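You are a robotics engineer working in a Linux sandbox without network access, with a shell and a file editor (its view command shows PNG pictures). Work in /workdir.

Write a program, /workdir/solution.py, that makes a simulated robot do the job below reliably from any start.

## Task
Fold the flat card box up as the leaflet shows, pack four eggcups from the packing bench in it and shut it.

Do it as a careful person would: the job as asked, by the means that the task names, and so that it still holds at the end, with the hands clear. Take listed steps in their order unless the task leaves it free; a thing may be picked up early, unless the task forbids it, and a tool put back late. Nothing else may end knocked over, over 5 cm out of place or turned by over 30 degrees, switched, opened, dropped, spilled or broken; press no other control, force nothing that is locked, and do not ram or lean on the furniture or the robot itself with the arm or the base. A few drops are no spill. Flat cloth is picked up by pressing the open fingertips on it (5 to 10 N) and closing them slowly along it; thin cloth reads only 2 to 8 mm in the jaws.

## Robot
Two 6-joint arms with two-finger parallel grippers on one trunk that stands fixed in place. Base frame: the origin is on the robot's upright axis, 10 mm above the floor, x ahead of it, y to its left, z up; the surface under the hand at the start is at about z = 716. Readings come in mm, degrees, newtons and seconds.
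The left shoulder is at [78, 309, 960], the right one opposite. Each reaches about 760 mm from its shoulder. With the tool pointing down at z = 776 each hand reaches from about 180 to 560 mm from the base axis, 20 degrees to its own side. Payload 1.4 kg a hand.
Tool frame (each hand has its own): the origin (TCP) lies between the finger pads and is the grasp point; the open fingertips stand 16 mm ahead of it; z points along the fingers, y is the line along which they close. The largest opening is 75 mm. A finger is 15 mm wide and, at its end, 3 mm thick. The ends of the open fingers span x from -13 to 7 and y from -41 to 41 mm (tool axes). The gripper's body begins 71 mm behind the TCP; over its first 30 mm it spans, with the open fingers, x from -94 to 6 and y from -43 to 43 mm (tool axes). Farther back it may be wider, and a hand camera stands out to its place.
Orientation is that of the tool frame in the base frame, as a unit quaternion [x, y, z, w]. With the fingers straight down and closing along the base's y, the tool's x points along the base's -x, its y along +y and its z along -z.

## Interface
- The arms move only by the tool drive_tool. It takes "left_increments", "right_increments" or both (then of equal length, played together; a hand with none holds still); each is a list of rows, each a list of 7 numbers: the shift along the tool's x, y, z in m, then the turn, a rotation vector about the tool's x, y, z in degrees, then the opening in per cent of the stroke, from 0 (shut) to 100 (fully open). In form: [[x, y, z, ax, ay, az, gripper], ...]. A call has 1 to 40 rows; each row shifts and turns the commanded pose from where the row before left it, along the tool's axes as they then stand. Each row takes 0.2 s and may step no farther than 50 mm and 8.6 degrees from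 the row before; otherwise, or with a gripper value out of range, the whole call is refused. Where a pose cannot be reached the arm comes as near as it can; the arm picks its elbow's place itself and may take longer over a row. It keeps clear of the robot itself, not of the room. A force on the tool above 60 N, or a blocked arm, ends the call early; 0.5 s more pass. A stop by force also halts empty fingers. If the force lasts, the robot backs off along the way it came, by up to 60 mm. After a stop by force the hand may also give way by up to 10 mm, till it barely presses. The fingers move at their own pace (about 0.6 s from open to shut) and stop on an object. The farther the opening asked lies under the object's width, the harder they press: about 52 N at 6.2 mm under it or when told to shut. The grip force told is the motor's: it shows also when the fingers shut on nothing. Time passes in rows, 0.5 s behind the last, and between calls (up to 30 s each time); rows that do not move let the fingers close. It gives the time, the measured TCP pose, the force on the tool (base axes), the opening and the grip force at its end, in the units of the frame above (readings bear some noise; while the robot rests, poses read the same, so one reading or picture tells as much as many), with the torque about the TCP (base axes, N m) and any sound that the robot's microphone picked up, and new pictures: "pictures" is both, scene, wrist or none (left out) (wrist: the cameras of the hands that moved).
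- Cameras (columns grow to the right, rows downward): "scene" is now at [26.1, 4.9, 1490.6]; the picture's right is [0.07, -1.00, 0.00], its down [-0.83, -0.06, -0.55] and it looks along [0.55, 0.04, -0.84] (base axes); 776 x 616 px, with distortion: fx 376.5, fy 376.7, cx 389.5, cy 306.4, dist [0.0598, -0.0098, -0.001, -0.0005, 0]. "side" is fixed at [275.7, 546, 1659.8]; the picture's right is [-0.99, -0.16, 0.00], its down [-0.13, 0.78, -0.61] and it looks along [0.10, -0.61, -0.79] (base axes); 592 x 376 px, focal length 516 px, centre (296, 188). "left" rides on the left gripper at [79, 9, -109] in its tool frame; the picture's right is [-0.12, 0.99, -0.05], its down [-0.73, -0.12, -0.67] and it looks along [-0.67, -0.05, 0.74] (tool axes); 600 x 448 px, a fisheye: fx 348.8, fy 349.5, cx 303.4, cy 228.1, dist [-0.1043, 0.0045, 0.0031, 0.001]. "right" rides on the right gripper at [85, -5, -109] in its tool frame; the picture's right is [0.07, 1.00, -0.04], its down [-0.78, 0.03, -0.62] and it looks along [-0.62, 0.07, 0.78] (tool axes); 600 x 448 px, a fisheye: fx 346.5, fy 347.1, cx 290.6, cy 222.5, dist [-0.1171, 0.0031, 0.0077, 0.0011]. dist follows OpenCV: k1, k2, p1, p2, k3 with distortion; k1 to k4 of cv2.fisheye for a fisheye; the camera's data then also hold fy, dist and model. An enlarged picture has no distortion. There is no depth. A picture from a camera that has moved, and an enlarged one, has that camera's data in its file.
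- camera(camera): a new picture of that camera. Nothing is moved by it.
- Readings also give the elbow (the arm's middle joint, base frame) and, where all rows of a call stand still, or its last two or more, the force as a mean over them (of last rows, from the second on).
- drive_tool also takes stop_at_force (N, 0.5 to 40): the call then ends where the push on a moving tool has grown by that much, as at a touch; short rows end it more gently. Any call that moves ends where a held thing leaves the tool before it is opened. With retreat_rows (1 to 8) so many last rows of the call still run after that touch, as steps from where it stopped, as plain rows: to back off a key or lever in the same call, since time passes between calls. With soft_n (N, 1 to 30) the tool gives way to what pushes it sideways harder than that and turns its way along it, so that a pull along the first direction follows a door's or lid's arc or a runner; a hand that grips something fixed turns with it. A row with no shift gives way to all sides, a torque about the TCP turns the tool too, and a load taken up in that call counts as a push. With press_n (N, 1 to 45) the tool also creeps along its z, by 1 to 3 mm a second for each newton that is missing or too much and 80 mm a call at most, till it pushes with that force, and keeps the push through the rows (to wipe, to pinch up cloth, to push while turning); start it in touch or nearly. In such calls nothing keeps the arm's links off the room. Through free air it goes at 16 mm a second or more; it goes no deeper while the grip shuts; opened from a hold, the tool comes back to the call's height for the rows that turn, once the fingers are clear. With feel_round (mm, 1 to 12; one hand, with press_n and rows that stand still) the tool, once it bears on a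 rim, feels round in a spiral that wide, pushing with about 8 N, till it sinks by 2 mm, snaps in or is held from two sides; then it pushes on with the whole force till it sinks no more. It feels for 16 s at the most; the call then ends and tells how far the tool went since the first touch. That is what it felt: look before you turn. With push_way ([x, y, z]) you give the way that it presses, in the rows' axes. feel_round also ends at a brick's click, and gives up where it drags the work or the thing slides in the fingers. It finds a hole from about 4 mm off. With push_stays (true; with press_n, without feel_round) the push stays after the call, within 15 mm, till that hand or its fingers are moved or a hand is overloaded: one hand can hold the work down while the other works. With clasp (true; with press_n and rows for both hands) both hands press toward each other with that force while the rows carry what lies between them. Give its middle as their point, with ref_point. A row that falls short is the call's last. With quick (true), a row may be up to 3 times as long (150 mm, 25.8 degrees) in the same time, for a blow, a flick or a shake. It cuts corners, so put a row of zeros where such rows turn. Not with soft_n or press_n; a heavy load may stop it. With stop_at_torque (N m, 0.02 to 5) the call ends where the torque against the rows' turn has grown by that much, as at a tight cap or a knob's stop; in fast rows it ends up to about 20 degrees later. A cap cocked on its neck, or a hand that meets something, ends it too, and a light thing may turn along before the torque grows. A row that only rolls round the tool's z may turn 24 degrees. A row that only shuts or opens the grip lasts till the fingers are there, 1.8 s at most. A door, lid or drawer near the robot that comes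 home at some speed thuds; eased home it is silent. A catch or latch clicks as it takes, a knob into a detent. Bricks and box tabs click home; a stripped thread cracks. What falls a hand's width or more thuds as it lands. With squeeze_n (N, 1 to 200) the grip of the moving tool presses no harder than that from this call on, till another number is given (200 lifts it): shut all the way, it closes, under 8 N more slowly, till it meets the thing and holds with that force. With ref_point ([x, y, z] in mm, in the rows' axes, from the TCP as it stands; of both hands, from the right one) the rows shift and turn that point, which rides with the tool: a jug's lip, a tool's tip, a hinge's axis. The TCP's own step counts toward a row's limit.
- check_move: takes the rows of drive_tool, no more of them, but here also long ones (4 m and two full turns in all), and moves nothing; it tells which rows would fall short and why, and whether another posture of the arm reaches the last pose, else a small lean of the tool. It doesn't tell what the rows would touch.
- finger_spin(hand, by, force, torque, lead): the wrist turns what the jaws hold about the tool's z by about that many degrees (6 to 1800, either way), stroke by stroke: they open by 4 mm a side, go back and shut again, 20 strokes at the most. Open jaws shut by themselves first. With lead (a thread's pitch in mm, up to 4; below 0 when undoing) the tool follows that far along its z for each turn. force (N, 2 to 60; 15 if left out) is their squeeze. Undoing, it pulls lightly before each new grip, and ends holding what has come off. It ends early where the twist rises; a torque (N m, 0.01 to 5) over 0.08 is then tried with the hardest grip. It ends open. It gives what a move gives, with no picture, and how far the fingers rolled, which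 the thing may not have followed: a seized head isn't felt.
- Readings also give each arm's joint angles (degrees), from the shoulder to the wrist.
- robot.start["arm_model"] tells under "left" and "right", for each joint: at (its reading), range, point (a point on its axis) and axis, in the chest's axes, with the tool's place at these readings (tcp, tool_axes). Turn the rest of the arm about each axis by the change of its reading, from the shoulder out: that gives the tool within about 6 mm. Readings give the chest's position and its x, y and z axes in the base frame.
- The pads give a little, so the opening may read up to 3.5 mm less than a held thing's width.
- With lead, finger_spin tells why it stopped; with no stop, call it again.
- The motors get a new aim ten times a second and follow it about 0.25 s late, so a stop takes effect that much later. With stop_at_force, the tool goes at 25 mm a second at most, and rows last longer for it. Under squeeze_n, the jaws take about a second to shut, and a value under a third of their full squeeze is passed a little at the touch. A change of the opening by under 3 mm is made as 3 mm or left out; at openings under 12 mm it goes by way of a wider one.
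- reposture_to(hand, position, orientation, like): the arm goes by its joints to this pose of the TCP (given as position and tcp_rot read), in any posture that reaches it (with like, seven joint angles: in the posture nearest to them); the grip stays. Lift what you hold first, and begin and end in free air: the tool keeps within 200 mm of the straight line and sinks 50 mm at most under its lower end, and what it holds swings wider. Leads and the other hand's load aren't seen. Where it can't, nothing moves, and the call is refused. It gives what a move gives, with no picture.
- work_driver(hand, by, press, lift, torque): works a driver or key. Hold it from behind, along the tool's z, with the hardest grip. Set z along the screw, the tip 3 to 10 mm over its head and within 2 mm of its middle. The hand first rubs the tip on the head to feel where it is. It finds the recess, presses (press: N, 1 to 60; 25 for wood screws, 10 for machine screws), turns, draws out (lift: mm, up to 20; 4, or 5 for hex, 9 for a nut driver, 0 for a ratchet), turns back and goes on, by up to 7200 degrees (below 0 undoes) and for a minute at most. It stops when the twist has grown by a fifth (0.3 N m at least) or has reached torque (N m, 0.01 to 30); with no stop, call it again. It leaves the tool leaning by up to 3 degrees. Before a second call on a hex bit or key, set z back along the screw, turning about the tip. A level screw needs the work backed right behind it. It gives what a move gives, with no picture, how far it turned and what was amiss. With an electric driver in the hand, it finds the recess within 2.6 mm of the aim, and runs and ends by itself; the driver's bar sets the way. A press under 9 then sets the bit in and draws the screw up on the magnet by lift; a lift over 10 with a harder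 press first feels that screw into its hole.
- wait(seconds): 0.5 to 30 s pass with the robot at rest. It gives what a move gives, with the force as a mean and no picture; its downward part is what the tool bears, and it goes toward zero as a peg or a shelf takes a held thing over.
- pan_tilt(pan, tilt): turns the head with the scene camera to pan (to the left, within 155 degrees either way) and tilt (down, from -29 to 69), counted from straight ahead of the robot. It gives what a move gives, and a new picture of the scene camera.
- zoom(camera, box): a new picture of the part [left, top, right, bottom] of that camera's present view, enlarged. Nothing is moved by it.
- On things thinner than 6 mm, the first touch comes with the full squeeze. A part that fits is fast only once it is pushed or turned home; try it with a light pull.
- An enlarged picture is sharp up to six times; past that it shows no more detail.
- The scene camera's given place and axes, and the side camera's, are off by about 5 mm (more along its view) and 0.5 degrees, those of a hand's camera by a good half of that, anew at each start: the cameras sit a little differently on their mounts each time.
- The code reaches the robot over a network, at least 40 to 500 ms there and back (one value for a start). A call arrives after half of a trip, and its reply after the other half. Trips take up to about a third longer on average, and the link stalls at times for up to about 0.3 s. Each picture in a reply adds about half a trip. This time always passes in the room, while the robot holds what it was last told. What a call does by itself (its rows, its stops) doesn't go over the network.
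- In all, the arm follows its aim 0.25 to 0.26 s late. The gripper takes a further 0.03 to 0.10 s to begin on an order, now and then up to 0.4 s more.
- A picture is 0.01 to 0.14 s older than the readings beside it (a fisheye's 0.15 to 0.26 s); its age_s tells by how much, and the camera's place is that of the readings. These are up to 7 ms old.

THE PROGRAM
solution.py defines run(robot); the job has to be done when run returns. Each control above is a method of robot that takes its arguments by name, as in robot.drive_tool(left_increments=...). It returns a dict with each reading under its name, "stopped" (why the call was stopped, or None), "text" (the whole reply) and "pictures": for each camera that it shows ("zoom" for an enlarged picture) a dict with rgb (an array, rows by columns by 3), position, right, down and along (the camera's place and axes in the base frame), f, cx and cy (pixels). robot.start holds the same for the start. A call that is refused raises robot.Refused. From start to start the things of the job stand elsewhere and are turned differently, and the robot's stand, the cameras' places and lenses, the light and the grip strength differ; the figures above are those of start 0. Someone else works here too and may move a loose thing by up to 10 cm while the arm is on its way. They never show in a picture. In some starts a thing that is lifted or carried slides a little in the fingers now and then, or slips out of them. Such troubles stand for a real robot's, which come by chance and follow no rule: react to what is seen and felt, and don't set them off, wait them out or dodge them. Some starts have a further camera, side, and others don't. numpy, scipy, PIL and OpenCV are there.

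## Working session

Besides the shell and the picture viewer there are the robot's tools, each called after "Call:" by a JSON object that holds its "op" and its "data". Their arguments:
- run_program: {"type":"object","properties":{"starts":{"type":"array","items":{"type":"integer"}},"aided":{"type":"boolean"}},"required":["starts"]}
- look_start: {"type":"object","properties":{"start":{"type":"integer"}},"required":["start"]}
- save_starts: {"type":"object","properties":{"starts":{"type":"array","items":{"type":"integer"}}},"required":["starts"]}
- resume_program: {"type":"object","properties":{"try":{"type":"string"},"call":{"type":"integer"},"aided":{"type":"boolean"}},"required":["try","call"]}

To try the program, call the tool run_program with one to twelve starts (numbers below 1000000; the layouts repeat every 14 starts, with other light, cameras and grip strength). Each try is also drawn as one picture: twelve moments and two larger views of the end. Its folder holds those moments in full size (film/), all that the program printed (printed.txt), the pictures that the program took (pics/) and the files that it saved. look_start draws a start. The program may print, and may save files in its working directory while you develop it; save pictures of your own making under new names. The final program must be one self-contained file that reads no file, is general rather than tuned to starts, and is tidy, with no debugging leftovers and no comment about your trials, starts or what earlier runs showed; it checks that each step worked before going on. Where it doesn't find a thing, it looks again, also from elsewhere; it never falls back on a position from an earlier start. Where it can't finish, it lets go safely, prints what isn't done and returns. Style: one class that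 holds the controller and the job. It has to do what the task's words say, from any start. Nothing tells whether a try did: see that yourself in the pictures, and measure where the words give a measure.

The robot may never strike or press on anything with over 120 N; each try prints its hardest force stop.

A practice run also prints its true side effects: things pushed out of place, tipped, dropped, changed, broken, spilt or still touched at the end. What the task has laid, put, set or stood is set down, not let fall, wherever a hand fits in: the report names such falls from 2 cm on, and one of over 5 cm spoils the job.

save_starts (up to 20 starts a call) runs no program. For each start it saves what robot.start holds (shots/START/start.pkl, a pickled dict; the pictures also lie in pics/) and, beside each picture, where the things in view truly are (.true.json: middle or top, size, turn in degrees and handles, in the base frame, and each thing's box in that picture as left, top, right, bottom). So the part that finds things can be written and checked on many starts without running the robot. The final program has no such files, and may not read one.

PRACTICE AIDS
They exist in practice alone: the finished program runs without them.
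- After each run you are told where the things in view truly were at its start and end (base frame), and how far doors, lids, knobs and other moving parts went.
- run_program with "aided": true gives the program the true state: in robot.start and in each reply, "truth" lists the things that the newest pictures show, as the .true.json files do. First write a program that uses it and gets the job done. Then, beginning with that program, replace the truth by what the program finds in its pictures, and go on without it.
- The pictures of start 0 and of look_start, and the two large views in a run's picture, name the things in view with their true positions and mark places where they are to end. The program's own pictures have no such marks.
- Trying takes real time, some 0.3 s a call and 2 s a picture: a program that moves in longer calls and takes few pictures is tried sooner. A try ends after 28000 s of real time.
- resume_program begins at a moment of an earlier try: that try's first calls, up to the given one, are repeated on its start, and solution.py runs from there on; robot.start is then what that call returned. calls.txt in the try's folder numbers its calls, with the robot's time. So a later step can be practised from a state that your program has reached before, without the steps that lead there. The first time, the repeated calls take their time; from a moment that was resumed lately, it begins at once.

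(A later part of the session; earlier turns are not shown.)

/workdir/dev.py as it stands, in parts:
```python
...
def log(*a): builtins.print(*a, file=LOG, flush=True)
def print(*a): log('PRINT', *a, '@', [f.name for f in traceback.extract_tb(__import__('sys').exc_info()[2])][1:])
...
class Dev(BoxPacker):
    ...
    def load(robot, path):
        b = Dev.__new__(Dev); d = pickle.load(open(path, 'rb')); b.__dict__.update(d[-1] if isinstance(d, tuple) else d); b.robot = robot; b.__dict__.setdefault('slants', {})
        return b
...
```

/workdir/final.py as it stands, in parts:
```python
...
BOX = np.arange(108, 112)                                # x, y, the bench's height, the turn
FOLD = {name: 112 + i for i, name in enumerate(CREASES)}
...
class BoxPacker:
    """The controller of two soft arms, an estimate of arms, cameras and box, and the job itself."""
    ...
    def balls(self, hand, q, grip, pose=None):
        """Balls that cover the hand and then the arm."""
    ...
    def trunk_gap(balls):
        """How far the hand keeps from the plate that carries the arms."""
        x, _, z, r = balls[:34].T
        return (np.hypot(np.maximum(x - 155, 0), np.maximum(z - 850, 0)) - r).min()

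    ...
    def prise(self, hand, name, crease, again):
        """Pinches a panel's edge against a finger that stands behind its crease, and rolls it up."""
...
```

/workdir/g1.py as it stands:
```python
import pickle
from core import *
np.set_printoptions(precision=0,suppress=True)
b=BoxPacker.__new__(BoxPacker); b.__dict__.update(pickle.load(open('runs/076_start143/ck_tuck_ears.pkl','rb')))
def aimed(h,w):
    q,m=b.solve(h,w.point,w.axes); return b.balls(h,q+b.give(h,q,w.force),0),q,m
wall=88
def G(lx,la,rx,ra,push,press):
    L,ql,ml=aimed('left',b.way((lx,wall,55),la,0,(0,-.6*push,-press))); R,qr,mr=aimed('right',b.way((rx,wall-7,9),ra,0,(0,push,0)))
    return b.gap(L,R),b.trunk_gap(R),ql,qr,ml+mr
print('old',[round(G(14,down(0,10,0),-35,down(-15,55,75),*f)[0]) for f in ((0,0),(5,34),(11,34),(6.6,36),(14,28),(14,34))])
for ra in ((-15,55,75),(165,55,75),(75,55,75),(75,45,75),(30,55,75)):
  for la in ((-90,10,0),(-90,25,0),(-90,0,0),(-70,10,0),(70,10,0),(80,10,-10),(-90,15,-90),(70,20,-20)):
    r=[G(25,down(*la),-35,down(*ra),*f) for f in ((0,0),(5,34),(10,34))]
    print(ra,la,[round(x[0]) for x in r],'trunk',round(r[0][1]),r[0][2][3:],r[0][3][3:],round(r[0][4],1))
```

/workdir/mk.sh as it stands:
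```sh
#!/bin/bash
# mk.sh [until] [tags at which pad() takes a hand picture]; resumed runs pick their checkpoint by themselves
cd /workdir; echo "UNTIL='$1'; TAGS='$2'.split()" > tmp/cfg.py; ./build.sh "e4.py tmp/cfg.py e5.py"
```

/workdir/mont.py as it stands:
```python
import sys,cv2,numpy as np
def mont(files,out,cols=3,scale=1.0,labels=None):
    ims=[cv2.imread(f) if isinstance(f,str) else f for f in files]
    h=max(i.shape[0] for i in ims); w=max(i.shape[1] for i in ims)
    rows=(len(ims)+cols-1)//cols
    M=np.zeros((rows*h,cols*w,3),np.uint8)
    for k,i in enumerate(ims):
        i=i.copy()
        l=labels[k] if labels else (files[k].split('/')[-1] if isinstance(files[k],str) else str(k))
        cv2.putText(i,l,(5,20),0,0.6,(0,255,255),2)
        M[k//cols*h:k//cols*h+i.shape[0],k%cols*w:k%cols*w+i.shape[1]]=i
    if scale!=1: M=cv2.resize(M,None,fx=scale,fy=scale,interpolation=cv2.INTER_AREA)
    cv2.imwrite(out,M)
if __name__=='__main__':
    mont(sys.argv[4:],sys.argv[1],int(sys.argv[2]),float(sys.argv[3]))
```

View /workdir/tmp/a.png

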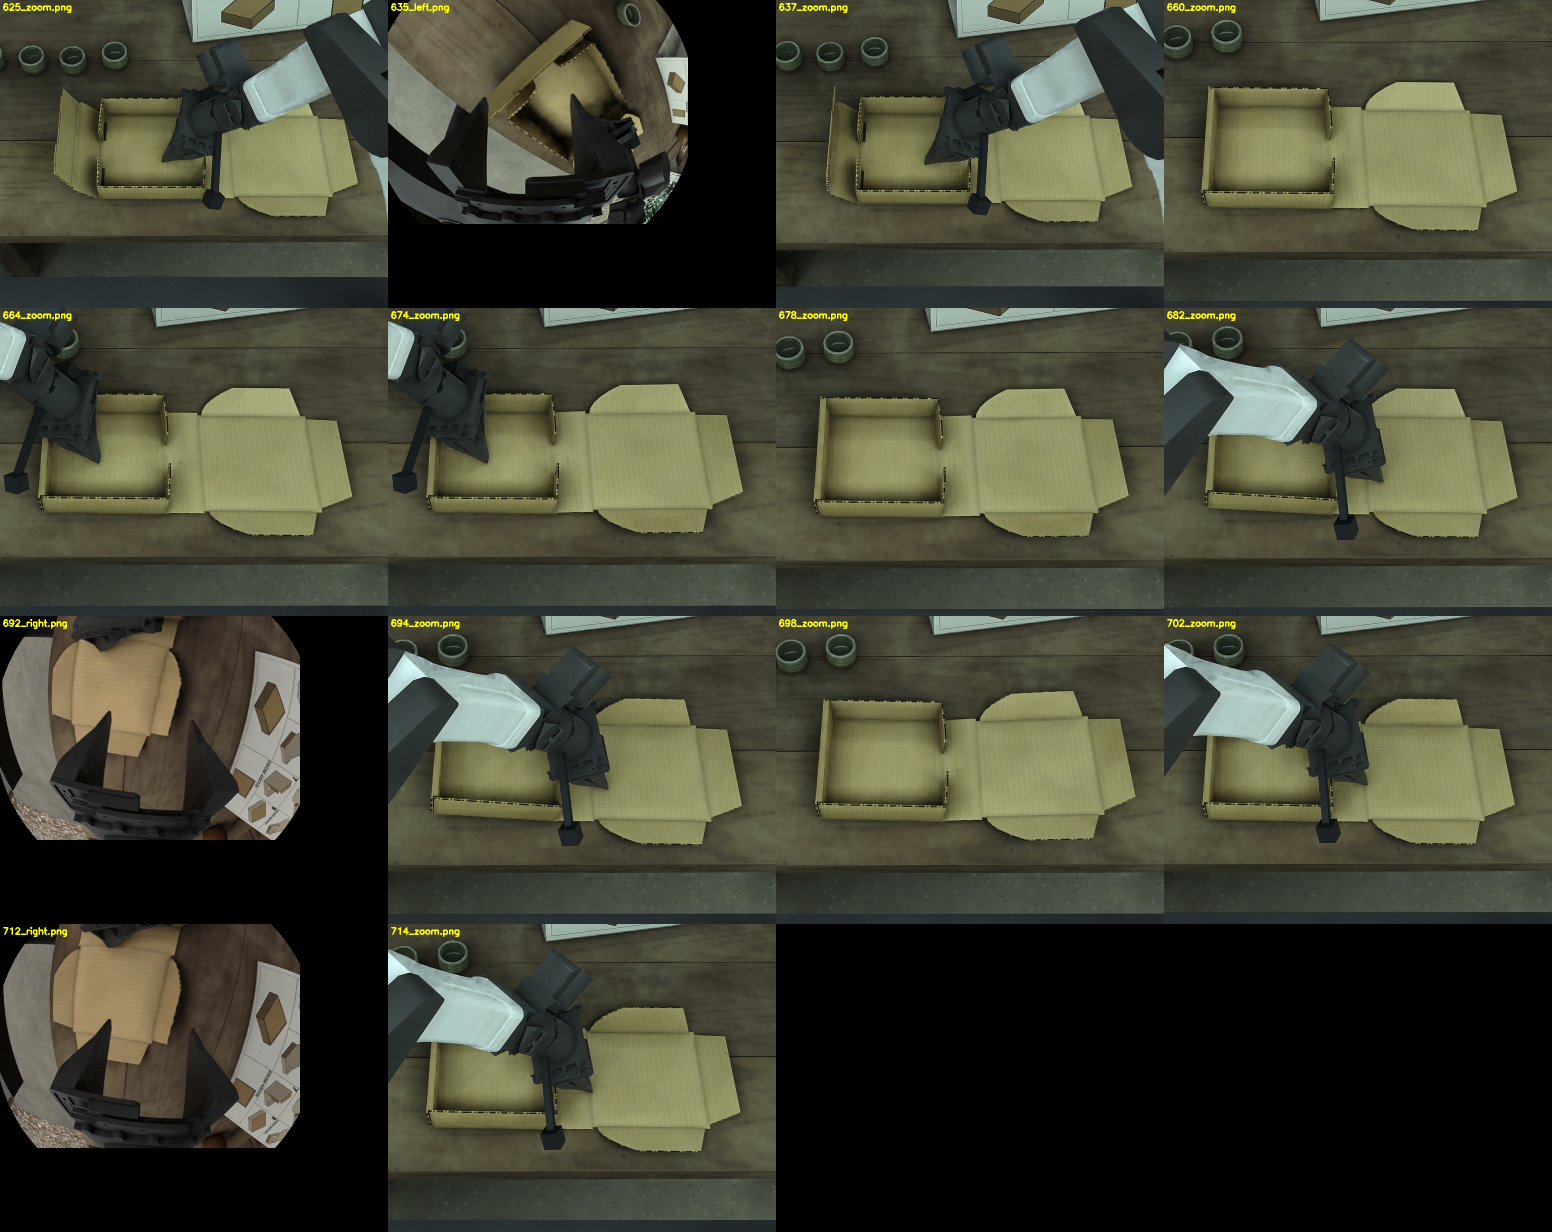

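```bash
cd /workdir; awk '/checkpoint fold_back/{f=1} /checkpoint fold_lid/{f=0} f' runs/114_start237/log.txt | sed -E 's/front=.*(FW=[0-9.?]+).*(NW=[0-9.?]+)/\1 \2/' | cut -c1-170 | head -32; echo; for d in runs/11[34]_* runs/124_*; do awk '/checkpoint fold_back/{f=1} /checkpoint fold_lid/{f=0} f' $d/log.txt | grep -E 'torque|bent' | sed -E 's/ Fu.*T\[([0-9]+).*FW=([0-9.?]+).*/ x\1 FW\2/; s/ +\. [0-9]+ //' | awk '{printf "%s | ", $0} /bent/{exit}'; echo ${d##*start}; done; P=runs/127_start303/pics; F=$(ls $P/*right.png | awk -F/ '{split($4,a,"_"); if (a[1]>=690) print}'); python3 - $F <<'E'
import sys,cv2
sys.path.insert(0,'/workdir')
from mont import mont
F=sys.argv[1:]
mont([cv2.imread(f)[0:330,60:440] for f in F],'/workdir/tmp/a.png',6,0.65,[f[-13:-10] for f in F])
E
```

```text
== checkpoint fold_back call 527 t 1291.5 T[435 -11 732 1 t0] FW=20.6? NW=20.6?
531 LOOK s235/313 [435.1 -12.7   0.5] err [ 0.1 -1.7 -0.5] 
535 LOOK s97/170 [438.  -15.2   0.2] err [ 3.2 -3.3 -0.5] back=-1(5) 
    . 538 torque 145 u -3.1 v -14 z 32.2 Fu -4.9 Fv 1.3 Fz -2.0 g 50.8 2 T[435 -12 740 1 t5] FW=95.9 NW=20.6
    . 540 bent u -0.2 v -13 z 9.1 Fu -5.8 Fv -0.8 Fz -5.9 g 50.8 3 T[435 -12 740 1 t5] FW=96.4 NW=20.6
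    . 541 off u 15.5 v -15 z 28.4 Fu -0.3 Fv -0.1 Fz 0.7 g 50.2 0 T[435 -12 740 0 t6] FW=66.6 NW=20.6
547 LOOK s99/186 r34/77 [438.6 -15.7  -0.1] err [ 3.2 -3.8 -0.2] back=-1(6) FW=58(59) 
551 LOOK s246/338 [435.8 -12.9   0.1] err [ 0.8 -1.9  0.1] 
555 LOOK s90/185 [438.9 -16.1  -0.1] err [ 3.5 -4.  -0.4] back=-1(7) 
    . 558 torque 145 u -7.4 v -11 z 25.9 Fu -4.5 Fv 0.7 Fz -1.0 g 50.5 3 T[435 -12 742 0 t7] FW=107.6 NW=20.6
    . 560 bent u -1.8 v -12 z 11.8 Fu -5.4 Fv -0.9 Fz -6.8 g 50.5 3 T[435 -12 742 0 t7] FW=99.8 NW=20.6
    . 561 off u 15.8 v -14 z 28.8 Fu -0.3 Fv -0.2 Fz 0.1 g 50.2 0 T[436 -12 742 0 t7] FW=67.4 NW=20.6
567 LOOK s99/164 r0/78 [438.6 -15.8  -0. ] err [ 3.  -3.6 -0.3] back=-1(7) FW=64(62) 
571 LOOK s236/314 [435.9 -12.8   0.1] err [-0.1 -1.8  0.1] 
575 LOOK s157/190 [434.6 -10.8  -0.2] err [ 0.8 -1.9 -0.3] NBE=88(94) 
    . 578 torque 145 u -4.5 v 17 z 27.0 Fu -5.5 Fv -0.3 Fz 0.1 g 50.5 3 T[434 -9 733 0 t1] FW=106.9 NW=20.6
    . 580 bent u -1.6 v 14 z 13.8 Fu -5.2 Fv -0.8 Fz -7.8 g 50.5 4 T[434 -9 733 0 t1] FW=105.1 NW=20.6
    . 581 off u 15.1 v 11 z 28.2 Fu -0.6 Fv -0.3 Fz 0.5 g 50.2 0 T[435 -10 733 -1 t1] FW=70.3 NW=20.6
587 LOOK s155/189 r57/89 [435.6 -11.6  -0.8] err [ 0.9 -2.  -0.5] FW=62(63) NBE=88(94) 
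591 LOOK s237/310 [434.5 -12.   -0.4] err [ 0.5 -2.  -0.4] 
595 LOOK s155/172 [435.1 -12.3  -0.5] err [ 0.7 -2.  -0.2] 
    . 598 torque 145 u -10.0 v -11 z 26.7 Fu -4.6 Fv 0.5 Fz -0.1 g 50.5 2 T[434 -10 733 0 t1] FW=116.2 NW=20.5
    . 600 bent u -26.2 v -12 z 6.6 Fu -3.0 Fv -0.5 Fz -8.4 g 50.2 1 T[434 -10 733 0 t1] FW=172.0 NW=20.5
    . 601 off u 10.7 v -13 z 27.7 Fu -0.3 Fv -0.6 Fz 0.6 g 50.2 0 T[434 -10 733 0 t1] FW=100.3 NW=20.5
607 LOOK s156/173 r73/126 [435.1 -12.4  -0.6] err [ 0.7 -2.  -0.3] FW=100(100) 
611 LOOK s247/320 [434.5 -12.1  -0.5] err [ 0.5 -2.1 -0.5] 
615 LOOK s170/201 [435.  -12.3  -0.6] err [ 0.6 -1.9 -0.3] 
    . 618 torque 145 u -5.6 v 15 z 32.5 Fu -5.1 Fv -1.7 Fz -2.8 g 50.5 2 T[434 -10 733 0 t1] FW=100.2 NW=104.9
   !! gap 14 trunk 143
    . 620 bent u -32.4 v 15 z 7.0 Fu -1.7 Fv -0.4 Fz -10.3 g 50.2 1 T[434 -10 733 0 t1] FW=100.2 NW=172.0
   !! gap 14 trunk 143
    . 621 off u 11.8 v 13 z 27.3 Fu 0.0 Fv 0.4 Fz 0.1 g 50.2 0 T[434 -10 733 0 t1] FW=100.2 NW=94.5

torque 145 u -2.5 v -14 z 29.2 x387 FW102.3 | bent u -24.1 v -15 z 7.2 x387 FW172.0 | 214
torque 145 u -2.6 v -14 z 32.9 x384 FW96.0 | bent u -31.0 v -14 z 7.7 x384 FW172.0 | 217
torque 145 u -2.6 v -16 z 32.8 x391 FW98.5 | bent u -28.6 v -17 z 8.4 x391 FW172.0 | 218
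torque 145 u 14.5 v -16 z 43.2 x398 FW74.5 | torque 181 u -5.5 v -15 z 39.7 x398 FW103.7 | bent u -35.4 v -15 z 10.1 x398 FW172.0 | 219
torque 145 u -6.3 v -11 z 31.2 x395 FW103.2 | bent u -30.0 v -12 z 6.3 x395 FW172.0 | 220
torque 145 u -6.7 v -14 z 31.3 x407 FW105.7 | bent u -29.3 v -15 z 6.6 x407 FW172.0 | 221
torque 145 u -2.9 v -11 z 32.9 x400 FW97.6 | bent u -31.1 v -12 z 7.0 x400 FW172.0 | 222
torque 145 u -4.3 v -13 z 32.0 x437 FW99.0 | bent u -31.2 v -14 z 6.7 x437 FW172.0 | 223
torque 145 u -0.9 v -14 z 32.7 x398 FW97.1 | torque 163 u -8.0 v -14 z 31.0 x398 FW110.8 | bent u -27.6 v -14 z 8.2 x398 FW172.0 | 224
torque 145 u -3.6 v -14 z 32.1 x409 FW100.0 | bent u -29.3 v -15 z 7.7 x409 FW172.0 | 225
torque 145 u -1.7 v -14 z 34.5 x398 FW92.7 | torque 161 u -3.2 v -14 z 34.4 x398 FW95.9 | bent u -30.1 v -15 z 10.5 x398 FW172.0 | 226
torque 145 u -4.8 v -16 z 31.7 x395 FW103.1 | bent u -28.9 v -16 z 7.1 x395 FW172.0 | 227
torque 145 u -4.6 v -14 z 31.2 x385 FW104.5 | bent u -27.5 v -14 z 7.1 x385 FW172.0 | 172
torque 145 u -3.3 v -15 z 30.8 x368 FW102.1 | bent u -27.7 v -16 z 7.1 x368 FW172.0 | 201
torque 145 u -1.8 v -12 z 29.9 x385 FW100.2 | torque 160 u -5.5 v -12 z 28.6 x385 FW108.0 | bent u -24.9 v -12 z 7.1 x385 FW172.0 | 214
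torque 145 u -5.5 v -14 z 30.4 x388 FW103.7 | bent u -28.5 v -15 z 7.1 x388 FW172.0 | 217
torque 145 u -4.3 v -14 z 31.9 x394 FW102.8 | bent u -28.2 v -14 z 7.2 x394 FW172.0 | 228
torque 145 u -2.9 v -11 z 32.4 x380 FW100.6 | bent u -28.2 v -12 z 8.2 x380 FW172.0 | 229
torque 145 u -0.3 v -15 z 32.4 x386 FW96.3 | torque 165 u -5.1 v -15 z 31.9 x386 FW105.6 | bent u -28.4 v -15 z 8.0 x386 FW172.0 | 230
torque 145 u -3.2 v -12 z 32.1 x395 FW101.0 | bent u -28.6 v -13 z 7.4 x395 FW172.0 | 231
torque 145 u 0.7 v -15 z 31.9 x396 FW93.5 | torque 169 u -2.9 v -15 z 31.8 x396 FW100.6 | bent u -27.8 v -17 z 7.9 x396 FW172.0 | 232
torque 145 u -1.9 v -15 z 32.7 x402 FW96.3 | torque 160 u -6.1 v -15 z 32.3 x402 FW104.2 | bent u -29.7 v -15 z 9.2 x402 FW172.0 | 233
torque 145 u -2.9 v -15 z 31.1 x410 FW98.8 | bent u -29.5 v -16 z 6.2 x410 FW172.0 | 234
torque 145 u -3.1 v -14 z 32.2 x435 FW95.9 | bent u -0.2 v -13 z 9.1 x435 FW96.4 | 237
torque 145 u -3.4 v -15 z 32.1 x397 FW100.5 | bent u -27.4 v -15 z 7.8 x397 FW172.0 | 240
torque 145 u -1.5 v -15 z 31.9 x374 FW95.5 | torque 161 u -5.0 v -15 z 31.4 x374 FW102.8 | bent u -30.4 v -15 z 8.2 x374 FW172.0 | 243
torque 145 u -0.3 v -9 z 28.5 x400 FW97.5 | torque 164 u -3.3 v -9 z 28.4 x400 FW104.3 | bent u -25.0 v -10 z 7.4 x400 FW172.0 | 245
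torque 145 u -2.0 v -15 z 31.3 x394 FW97.9 | bent u -28.4 v -16 z 7.4 x394 FW172.0 | 254
torque 145 u -3.5 v -16 z 28.5 x384 FW103.0 | bent u -25.5 v -16 z 7.0 x384 FW172.0 | 257
torque 145 u -3.4 v -18 z 33.5 x387 FW96.7 | bent u -14.0 v -19 z 9.6 x387 FW158.0 | 259
torque 145 u -5.1 v -14 z 32.2 x369 FW102.9 | bent u -29.6 v -15 z 8.3 x369 FW172.0 | 271
torque 145 u -3.1 v -15 z 32.2 x383 FW100.8 | bent u -29.1 v -16 z 7.9 x383 FW172.0 | 285
```

View /workdir/tmp/a.png

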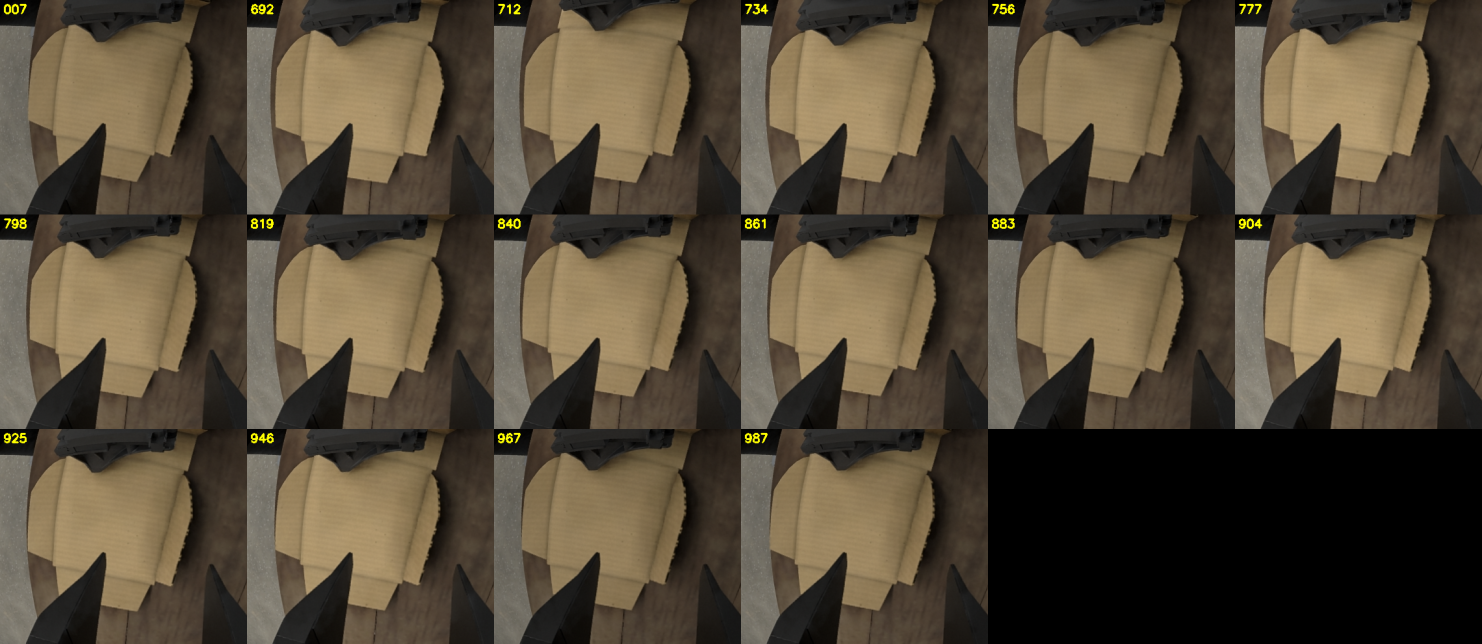

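```bash
cd /workdir; grep -B7 -A9 'near wing: a move' runs/124_start245/log.txt | cut -c1-260; grep -l 'near wing: a move' runs/*/printed.txt runs/*/log.txt; cat feas.py | head -60
```

```text
   skid [-7.  -1.5 -0. ] [-4.  0.  0.]
316 LOOK r90/112 [387.5 -18.    0.3] err [4.  1.8 0.2] 
    . 318 pinched u 45.6 v -23 z -1.1 Fu -0.9 Fv 0.2 Fz -37.4 g 51.4 15 T[381 -20 732 0 t0] inner=17.6? flap=21.2 FS=72.9 FFE=-1.2? FBE=-1.2 FW=24.8 NS=22.8 NW=5.5
    . 319 a 17 u 42.7 v -23 z 11.0 Fu -1.0 Fv -0.2 Fz -35.3 g 50.4 10 T[381 -20 732 0 t0] inner=17.6? flap=21.2 FS=72.9 FFE=-1.2? FBE=-1.2 FW=24.8 NS=22.8 NW=22.7
   skid [-5.1 -2.6 -0. ] [-4.  0.  0.]
322 LOOK r99/117 [386.5 -19.2   0.2] err [ 4.9  1.1 -0.1] 
   >> 323 right hand out of reach, approached as far as the arm can: row 15 (row 15: the arm would meet the robot's body; short by 3.0 mm and 1.0 degrees)
PRINT While folding the near wing: a move was cut short: right hand out of reach, approached as far as the arm can @ ['act', 'prise', 'move', 'play', 'play']
330 LOOK s315/336 r221/248 [386.8 -18.9  -0.2] err [ 5.2  1.4 -0.5] NW=7(7) 
   choose prise right (-1, 0, np.int64(-25)) room -3 trunk-3
334 LOOK r94/112 [385.8 -19.2   0.2] err [ 4.2  1.2 -0.1] 
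    . 336 pinched u 44.9 v -22 z -1.4 Fu -0.8 Fv -0.0 Fz -36.7 g 53.2 17 T[380 -20 732 0 t0] inner=17.6? flap=21.2 FS=72.9 FFE=-1.2? FBE=-1.2 FW=24.8 NS=22.8 NW=7.4
    . 337 a 7 u 44.3 v -22 z 4.0 Fu -0.7 Fv -0.4 Fz -34.8 g 52.8 16 T[380 -20 732 0 t0] inner=17.6? flap=21.2 FS=72.9 FFE=-1.2? FBE=-1.2 FW=24.8 NS=22.8 NW=14.7
   skid [-4.5 -4.3 -0. ] [-4.  0.  0.]
340 LOOK r101/115 [385.8 -20.2   0.2] err [5.1 0.7 0.1] 
    . 342 pinched u 46.2 v -21 z -1.4 Fu -0.5 Fv -0.6 Fz -33.4 g 53.3 16 T[379 -21 732 0 t0] inner=17.6? flap=21.2 FS=72.8 FFE=-1.2? FBE=-1.2 FW=24.8 NS=22.8 NW=8.1
    . 343 a 17 u 43.5 v -21 z 11.9 Fu -1.0 Fv -0.5 Fz -35.5 g 51.9 16 T[379 -21 732 0 t0] inner=17.6? flap=21.2 FS=72.8 FFE=-1.2? FBE=-1.2 FW=24.8 NS=22.8 NW=25.8
runs/115_start245/printed.txt
runs/127_start305/printed.txt
runs/067_start5/log.txt
runs/092_start163/log.txt
runs/124_start245/log.txt
"""dry feasibility of the folding steps at work poses"""
import os,sys,pickle,numpy as np,traceback
os.chdir('/workdir/tmp/dry'); open('log.txt','w').close(); sys.path.insert(0,'/workdir')
import solution as S
from solution import *
from builtins import print
start=pickle.load(open('/workdir/shots/4/start.pkl','rb'))
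V=os.environ.get("V")
class R: start=start; Refused=KeyError
S.print=lambda *a: D.out.append(a) or print("PRINT",*a)
class D(BoxPacker):
    out=[]; foot=[]
    def call(b,control,**k):
        r=dict(start,stopped=None,text='heard: click')
        for h in HANDS:
            t,A=b.chain(h,b.goal[h])[:2]; r[h+'_position']=t; r[h+'_tcp_rot']=Rotation.from_matrix(A).as_quat(); r[h+'_joint angles']=np.insert(b.goal[h],2,0); r[h+"_opening"]=max(2,b.grip[h])
        b.reply=r; b.clicks+=1; return r
    def posture(b,h): return b.goal[h]
    def settle(b,h): b.aim[h],b.goal[h],b.force[h]=b.read_pose(h),b.joints(h),FREE
    def pad(b,t,*a):
        if t[:2]=='a ' and os.environ.get('M'): b.out.append(t[2:])
    def overview(b): pass
    def is_shut(b): b.k=getattr(b,"k",0)+1; return b.k>1
    def shoot(b,*a): pass
    def measure(b,*a): return True
    def seek_cups(b):
        for h in HANDS: b.retire(h)
    def clear_cups(b): pass
    def look(b,folds={},*p):
        for n,v in folds.items(): b.state[FOLD[n]]=v
        return 100
    def choose(b,h,o,w,*a):
        o=BoxPacker.choose(b,h,o,w,*a); m=b.margin(h,w(o),b.obstacles(),*a[1:])
        if V and a[1:] and a[1] is not None: b.out.append("H%d/%d/%d/%d"%o)
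        if m<2: b.out.append('%s:%.0f%s'%(traceback.extract_stack()[-2].name[:7],m,'' if m<-50 else 'jebxta'[b.rooms.argmin()]))
        return o
    def play(b,tracks,**o):
        n=len(next(iter(tracks.values()))); g=tg=99
        for k in list(range(0,n,3))+[n-1]:
            B=[b.balls(h,*(tracks[h][k][:2] if h in tracks else (b.goal[h],b.grip[h]))) for h in HANDS]
            g=min(g,b.gap(*B)); tg=min(tg,*map(b.trunk_gap,B))
            for p in np.vstack(B):
                d=p[2]-b.state[BOX[2]]-42
                if d<p[3]: b.foot.append((*b.local(p[:3])[:2],np.sqrt(p[3]**2-max(d,0)**2)))
        if g<8 or tg<8: b.out.append('%s:G%.0f/T%.0f'%([f.name for f in traceback.extract_stack() if f.name not in('play','move','visit','swing','rise','both')][-1][:7],g,tg))
        d=max(np.abs(b.levers(h,q)@f/STIFFNESS).max() for h in tracks for q,_,f in tracks[h])
        if d>30: b.out.append('%s:D%.0f'%([f.name for f in traceback.extract_stack() if f.name not in('play','move','visit','swing','rise','both')][-1][:7],d))
        d=min(b.trunk_gap(b.balls(h,q+b.give(h,q,f),g)) for h in tracks for q,g,f in tracks[h])
        if d<28: b.out.append('%s:AIM%.0f'%([f.name for f in traceback.extract_stack() if f.name not in('play','move','visit','swing','rise','both')][-1][:7],d))
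        BoxPacker.play(b,tracks,**o)
def go(x,y,th,steps=('fetch_blank','break_creases','raise_sides','tuck_ears','fold_front','fold_back','fold_lid','lift_lid','shut')):
    b=D(R); b.out=[]; b.state[BOX]=(x,y,722,th); b.home=np.array([x,y,th]); b.edges=[(heading(7),float(os.environ.get("E",200)))]
    for h in HANDS: b.retire(h)
    for s in steps:
        try: getattr(b,s)()
        except RuntimeError as e: b.out.append('FAIL '+s+' '+str(e)[4:9]); b.force={h:FREE for h in HANDS}
    print(x,y,th,*b.out,flush=True); return b
if __name__=='__main__':
    for a in sys.argv[1:]: b=go(*map(float,a.split(',')))
    np.save('foot.npy',np.array(D.foot))
```

```bash
cd /workdir; grep -v DEV src/b_kin.py | sed -n '/def solve/,$p'; sed -n 1,44p dev.py | cut -c1-260
```

```text
    def solve(self, hand, point, axes, q=None, pose=None):
        """The joint angles that put the fingertips at point, with these axes as near as may be, and the miss."""
        m = self.model[hand]
        low, high = (m["range"] + (0 if pose else (4, -4))).T
        if q is None:
            way = bearing(point - m["point"][0])
            roll = (way - bearing(np.cross(axes[:, 1], EZ) - axes[:, 0]) + 180) % 360 - 180
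            q = np.array([way * m["axis"][0, 2], 45, 90, 40, 90, np.clip(roll, -110, 110) * m["axis"][0, 2]])
        for _ in range(25):
            tcp, now = (pose or self.true_pose)(hand, q)[:2]
            tip = tcp + now @ TIP
            miss = np.r_[point - tip, 30 * np.radians(turn_vector(axes @ now.T))]
            if np.linalg.norm(miss) < 0.02:
                break
            _, _, points, pivots, _ = self.chain(hand, q)
            slopes = np.vstack([np.cross(pivots, tip - points).T, 30 * pivots.T])
            for _ in range(3):
                step = np.degrees(np.linalg.solve(slopes.T @ slopes + np.eye(6), slopes.T @ miss))
                stuck = np.where(step < 0, q <= low, q >= high) & (step != 0)
                if not stuck.any():
                    break
                slopes[:, stuck] = 0
            last, q = q, np.clip(q + step / max(1, np.abs(step).max() / 25), low, high)
            if np.abs(q - last).max() < 0.003:
                break
        return q, float(np.linalg.norm(miss))

    def read_pose(self, hand):
        return np.array(self.reply[hand + "_position"]), Rotation.from_quat(self.reply[hand + "_tcp_rot"]).as_matrix()

    def joints(self, hand):
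        """The joints' readings, made finer by the reading of the tool's pose."""
        tcp, axes = self.read_pose(hand)
        rough = np.array(self.reply[hand + "_joint angles"])[JOINTS]
        return self.solve(hand, tcp + axes @ TIP, axes, rough, self.chain)[0]

    def posture(self, hand):
        """The joint angles without what the load has added to their readings."""
        return self.joints(hand) - FLEX * STIFFNESS * self.strain(hand)

    def tip(self, hand, q=None):
        """Where the fingertips truly are, and the tool's axes."""
        tcp, axes = self.true_pose(hand, self.posture(hand) if q is None else q)
        return tcp + axes @ TIP, axes

    def levers(self, hand, q):
        tcp, axes, points, pivots, _ = self.chain(hand, q)
        return np.hstack([np.cross(pivots, tcp + axes @ TIP - points), pivots])

    def strain(self, hand):
        """How far each joint is behind what it was told."""
        q, (tcp, axes) = self.joints(hand), self.aim[hand]
        return self.solve(hand, tcp + axes @ TIP, axes, q, self.chain)[0] - q

    def felt(self, hand):
        """The force that the fingertips exert, from how far the soft joints have given way."""
        q, force = self.joints(hand), self.force[hand]
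        give = self.levers(hand, q) / STIFFNESS[:, None]
        more = self.strain(hand) - self.slack_slopes(hand, q) @ self.slack[hand][0] - give @ force
        return force[:3] + np.linalg.lstsq(give[:, :3] / LAG[:, None], more / LAG, rcond=None)[0]

    @staticmethod
    def tool_balls(grip):
        """Balls (x, y, z, radius) that cover a hand in its tool frame: 24 for the gripper, then camera and wrist."""
        finger = [(0, 1, 10, 6), (-3, 2, -2, 8), (-3, 5, -18, 10), (-22, 5, -18, 10), (-6, 10, -36, 13),
                  (-34, 8, -36, 13), (-8, 12, -58, 16), (-44, 12, -58, 16), (-80, 12, -60, 16)]
        return np.array([(x, s * (y + grip / 2), z, r) for s in (1, -1) for x, y, z, r in finger]
                        + [(x, y, -82, 24) for x in (-10, -44, -78) for y in (-27, 27)]
                        + [(87, 0, -120, 24), (50, 0, -122, 12), (25, 0, -122, 12), (0, 0, -122, 12),
                           (-44, 0, -110, 34), (-44, 0, -145, 34), (-44, 0, -178, 34)], float)

    def hang(self, axes):
        """How far the lowest part of a hand with these axes hangs below the middle of its fingertips."""
        balls = self.tool_balls(STROKE)
        return (balls[:, 3] - (balls[:, :3] - TIP) @ axes[2]).max()

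    def balls(self, hand, q, grip, pose=None):
        """Balls that cover the hand and then the arm."""
        tcp, axes, points, pivots, _ = self.chain(hand, q)
        tcp, axes = pose or (tcp, axes)
        tool = self.tool_balls(grip)
        tool[:, :3] = tcp + tool[:, :3] @ axes.T
        neck = tcp + axes @ [-44, 0, -206]
        ahead = pivots[4] * np.sign(pivots[4] @ (points[4] - neck))
        above = np.cross(unit(points[3] - points[2]), pivots[2])
        arm = [(*neck + 30 * ahead, 36), (*neck + 65 * ahead, 40), (*(points[3] + points[4]) / 2, 36)]
        arm += [(*points[3] + t * (points[2] + 60 * above - points[3]), 43) for t in np.linspace(0, 1, 8)]
        arm += [(*points[2] + t * (points[1] - points[2]), 48) for t in np.linspace(0, 1, 7)]
        return np.vstack([tool, arm])

    @staticmethod
    def gap(first, second):
        return (np.linalg.norm(first[:, None, :3] - second[:, :3], axis=2) - first[:, None, 3] - second[:, 3]).min()

    @staticmethod
    def trunk_gap(balls):
        """How far the hand keeps from the plate that carries the arms."""
        x, _, z, r = balls[:34].T
        return (np.hypot(np.maximum(x - 155, 0), np.maximum(z - 850, 0)) - r).min()


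import pickle, os, time, traceback
np.set_printoptions(precision=1, suppress=True, linewidth=200)
LOG = open('log.txt', 'a')
import builtins
def log(*a): builtins.print(*a, file=LOG, flush=True)
def print(*a): log('PRINT', *a, '@', [f.name for f in traceback.extract_tb(__import__('sys').exc_info()[2])][1:])
NAMES = {'left side': 'far side', 'right side': 'near side', 'front wall': 'front', 'wall top': 'rim', 'inner wall': 'inner', 'back wall': 'back', 'lid': 'lid', 'lid flap': 'flap',
         'left front ear': 'far front ear', 'right front ear': 'near front ear', 'left back ear': 'far back ear', 'right back ear': 'near back ear', 'left lid wing': 'far wing', 'right lid wing': 'near wing'}
def short(n): return ''.join(w[0] for w in n.split()).upper() if ' ' in n else n
INJECT = False
class Dev(BoxPacker):
    ncall = 0; npic = 0
    def call(self, control, **k):
        self.ncall += 1
        r = BoxPacker.call(self, control, **k)
        self.note(r)
        for line in r['text'].split('\n'):
            if not line.startswith(('stops so far', 't:', 'left_', 'right_', 'chest', 'head', 'left joints', 'right joints')) and control not in ('camera', 'zoom'): log('   >>', self.ncall, line[:300])
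        return r
    def note(self, r):
        if not hasattr(self, 'T'): self.T = {}
        self.fresh = set()
        for t in r.get('truth', []):
            if t['name'].startswith('flat'):
                n = NAMES.get(t['name'][14:], t['name'][14:]); self.T[n] = t; self.fresh.add(n)
    def truth(self, *names):
        if '' not in self.T: return ''
        b = self.T['']
        return 'T[%d %d %d %d t%d] ' % (*b['centre'], b['yaw'] % 360 - 180, b['tilt']) + ' '.join('%s=%.1f%s' % (short(n), self.T[n]['now'], '' if n in self.fresh else '?') for n in (names or CREASES) if n in self.T and (names or abs(self.T[n]['now']) > 1))
    def choose(self, hand, options, ways, *a):
        o = BoxPacker.choose(self, hand, options, ways, *a); who = traceback.extract_stack()[-2].name
        if who != 'best':
            m = self.margin(hand, ways(o), self.obstacles(), *a[1:])
            if who in ('crease_hem', 'swing_back', 'raise_front'): log('   ch', who, o)
            elif m < 0: log('   choose', who, hand, o if not isinstance(o, np.ndarray) else '', 'room %.0f' % m, ' '.join('%s%.0f' % p for p in zip(('joint', 'elbow', 'bench', 'box', 'trunk', 'arm'), self.rooms) if p[1] < 6))
        return o
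    fits = ()
    def fit(self, p, *a):
        r = BoxPacker.fit(self, p, *a)
        self.fits = (*self.fits, '%s%d/%d' % (p['camera'][0], *r))
        return r
    def calibrate(self, hand, spots):
        self.fits = (); BoxPacker.calibrate(self, hand, spots); log(self.ncall, 'cal', *self.fits, self.state[BOX], self.truth('lid'))
```

```bash
cd /workdir; grep -h -A1 'out of reach, approached' runs/09*/log.txt runs/1*/log.txt | grep -E '>>|PRINT' | sed -E 's/approached as far as the arm can//; s/a move was cut short.*//; s/>> [0-9]+//; s/row [0-9]+//g' | cut -c1-150 | paste - - | uniq | head -30; grep -n -A14 'def play' dev.py | cut -c1-220; ./mk.sh; cat > tmp/h2.py <<'E'
import sys; sys.path.insert(0,'/workdir/tmp')
from g1 import *
def job(d):
    t=open(d+'/log.txt').read().split('checkpoint break_creases')[0]
    ms=list(re.finditer(r'(\d+) LOOK r\S+ \[.*\n +(\. \d+ pinched|>> \d+ right hand out)',t))
    out=[]
    for m in [m for m in ms if 'out' in m[2]]+ms[-1:]:
        b=load(d+'/p%03d.pkl'%int(m[1])); G=[]
        def rows(step):
            r=BoxPacker.rows(b,step); G.append(b.trunk_gap(b.balls('right',b.goal['right'],b.grip['right'],b.aim['right']))); return r
        b.rows=rows; b.check_arrival=lambda h:0; b.gauge_slack=lambda h:0; b.state[FOLD['near wing']]=0
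        try: b.prise('right','near wing',(-77,-230),0)
        except Exception as e: out.append(str(e))
        out.append('%s x%.0f %.1f'%('FAIL' if 'out' in m[2] else 'ok',b.state[BOX[0]],min(G)))
    return d[-12:]+' '+' '.join(out)
from multiprocessing import Pool
print(*Pool(2).map(job,sorted(glob.glob('/workdir/runs/11[34]_*')+glob.glob('/workdir/runs/124_*')+glob.glob('/workdir/runs/108_*'))),sep=' | ')
E
./py tmp/h2.py
```

```text
    left hand out of reach, :  (: the arm would meet the robot's body; short by 7.0 mm and 1.0 degrees)	PRINT While trying to shut the lid: 
    left hand out of reach, :  (: the arm would meet the robot's body; short by 15.0 mm and 0.0 degrees)	PRINT While trying to shut the lid: 
    right hand out of reach, :  (: the arm would meet the robot's body; short by 34.0 mm and 7.0 degrees)	    right hand out of reach, :  (: the arm would meet the robot's body; short by 6.0 mm and 1.0 degrees)
    right hand out of reach, :  (: the arm would meet the robot's body; short by 3.0 mm and 1.0 degrees)	    left hand out of reach, :  (: the arm would meet the robot's body; short by 4.0 mm and 1.0 degrees)
    heard: click, click	PRINT While trying to raise the front wall and roll the inner wall into its slots: 
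    left hand out of reach, :  (: the arm would meet the robot's body; short by 4.0 mm and 1.0 degrees)	    heard: click, click
PRINT While trying to raise the front wall and roll the inner wall into its slots: 	    left hand out of reach, :  (: the arm can't take that pose from this posture; short by 0.0 mm and 3.0 degrees)
PRINT While trying to set the four eggcups in the box: 	    left hand out of reach, :  (: the arm can't take that pose from this posture; short by 0.0 mm and 4.0 degrees)
PRINT While trying to set the four eggcups in the box: 	    left hand out of reach, :  (: the arm would meet the robot's body; short by 16.0 mm and 4.0 degrees)
PRINT While folding the near front ear: 	    left hand out of reach, :  (: the arm would meet the robot's body; short by 17.0 mm and 4.0 degrees)
PRINT While folding the near front ear: 	    left hand out of reach, :  (: the arm would meet the robot's body; short by 14.0 mm and 4.0 degrees)
PRINT While folding the near front ear: 	    left hand out of reach, :  (: the arm would meet the robot's body; short by 15.0 mm and 4.0 degrees)
PRINT While folding the near front ear: 	    left hand out of reach, :  (: the arm would meet the robot's body; short by 13.0 mm and 4.0 degrees)
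PRINT While folding the near front ear: 	    left hand out of reach, :  (: the arm would meet the robot's body; short by 17.0 mm and 4.0 degrees)
PRINT While folding the near front ear: 	    left hand out of reach, :  (: the arm would meet the robot's body; short by 17.0 mm and 5.0 degrees)
PRINT While folding the near front ear: 	    left hand out of reach, :  (: the arm would meet the robot's body; short by 18.0 mm and 5.0 degrees)
PRINT While folding the near front ear: 	    left hand out of reach, :  (: the arm would meet the robot's body; short by 20.0 mm and 5.0 degrees)
PRINT While folding the near front ear: 	    left hand out of reach, :  (: the arm can't take that pose from this posture; short by 0.0 mm and 3.0 degrees)
    left hand out of reach, :  (: the arm can't take that pose from this posture; short by 0.0 mm and 3.0 degrees)	    right hand out of reach, :  (: the arm would meet the robot's body; short by 3.0 mm and 1.0 degrees)
PRINT While folding the near wing: 	
86:    def play(self, tracks, **o):
87-        n = len(next(iter(tracks.values()))); g = 999; tg = 999
88-        for k in list(range(0, n, 3)) + [n - 1]:
89-            B = [self.balls(h, *(tracks[h][k][:2] if h in tracks else (self.goal[h], self.grip[h]))) for h in HANDS]
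90-            g = min(g, self.gap(*B)); tg = min(tg, *map(self.trunk_gap, B))
91-        if g < 15 or tg < 12: log('   !! gap %.0f trunk %.0f' % (g, tg))
92-        BoxPacker.play(self, tracks, **o)
93-def run(robot):
94-    try: main(robot)
95-    except Exception: log(traceback.format_exc(limit=-4))multiprocessing.pool.RemoteTraceback: 
"""
Traceback (most recent call last):
  File "/workdir/tmp/h2.py", line 14, in job
    out.append('%s x%.0f %.1f'%('FAIL' if 'out' in m[2] else 'ok',b.state[BOX[0]],min(G)))
                                                                                  ~~~^^^
ValueError: min() iterable argument is empty
"""

The above exception was the direct cause of the following exception:

Traceback (most recent call last):
  File "/workdir/tmp/h2.py", line 17, in <module>
    print(*Pool(2).map(job,sorted(glob.glob('/workdir/runs/11[34]_*')+glob.glob('/workdir/runs/124_*')+glob.glob('/workdir/runs/108_*'))),sep=' | ')
           ~~~~~~~~~~~^^^^^^^^^^^^^^^^^^^^^^^^^^^^^^^^^^^^^^^^^^^^^^^^^^^^^^^^^^^^^^^^^^^^^^^^^^^^^^^^^^^^^^^^^^^^^^^^^^^^^^^^^^^^^^^^^^^
ValueError: min() iterable argument is empty
```

```bash
cd /workdir; sed -i "s/b.rows=rows;/b.rows=rows; b.slants=getattr(b,'slants',{});/; s/min(G))/min(G,default=-99))/" tmp/h2.py; ./py tmp/h2.py 2>&1 | tail -5 | sed 's/_start/:/g'
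```

```text
108:161 ok x406 11.2 | 108:182 ok x389 7.9 | 108:183 ok x396 9.7 | 108:184 ok x403 7.5 | 108:185 ok x391 19.1 | 108:186 ok x396 10.5 | 108:187 ok x373 13.5 | 108:188 ok x389 12.4 | 108:189 ok x392 11.0 | 108:190 ok x397 23.2 | 108:191 ok x430 47.0 | 108:192 ok x407 8.0 | 113:214 ok x403 16.1 | 113:217 ok x403 9.0 | 113:218 ok x400 21.5 | 113:219 ok x435 46.5 | 113:220 ok x403 8.2 | 113:221 ok x409 10.5 | 113:222 ok x403 9.5 | 113:223 ok x396 15.1 | 113:224 ok x396 17.7 | 113:225 ok x392 19.9 | 113:226 ok x387 12.0 | 113:227 ok x389 14.3 | 114:172 ok x394 10.0 | 114:201 ok x370 14.7 | 114:214 ok x403 10.9 | 114:217 ok x402 12.4 | 114:228 ok x390 12.9 | 114:229 ok x379 16.4 | 114:230 ok x391 9.8 | 114:231 ok x386 11.0 | 114:232 ok x393 28.3 | 114:233 ok x429 48.9 | 114:234 ok x419 24.4 | 114:237 ok x393 12.1 | 124:240 ok x397 15.3 | 124:243 ok x380 13.6 | 124:245 FAIL x387 6.4 ok x385 4.4 | 124:254 ok x390 22.8 | 124:257 ok x367 9.2 | 124:259 ok x395 16.1 | 124:271 ok x373 8.8 | 124:285 ok x365 8.6
```

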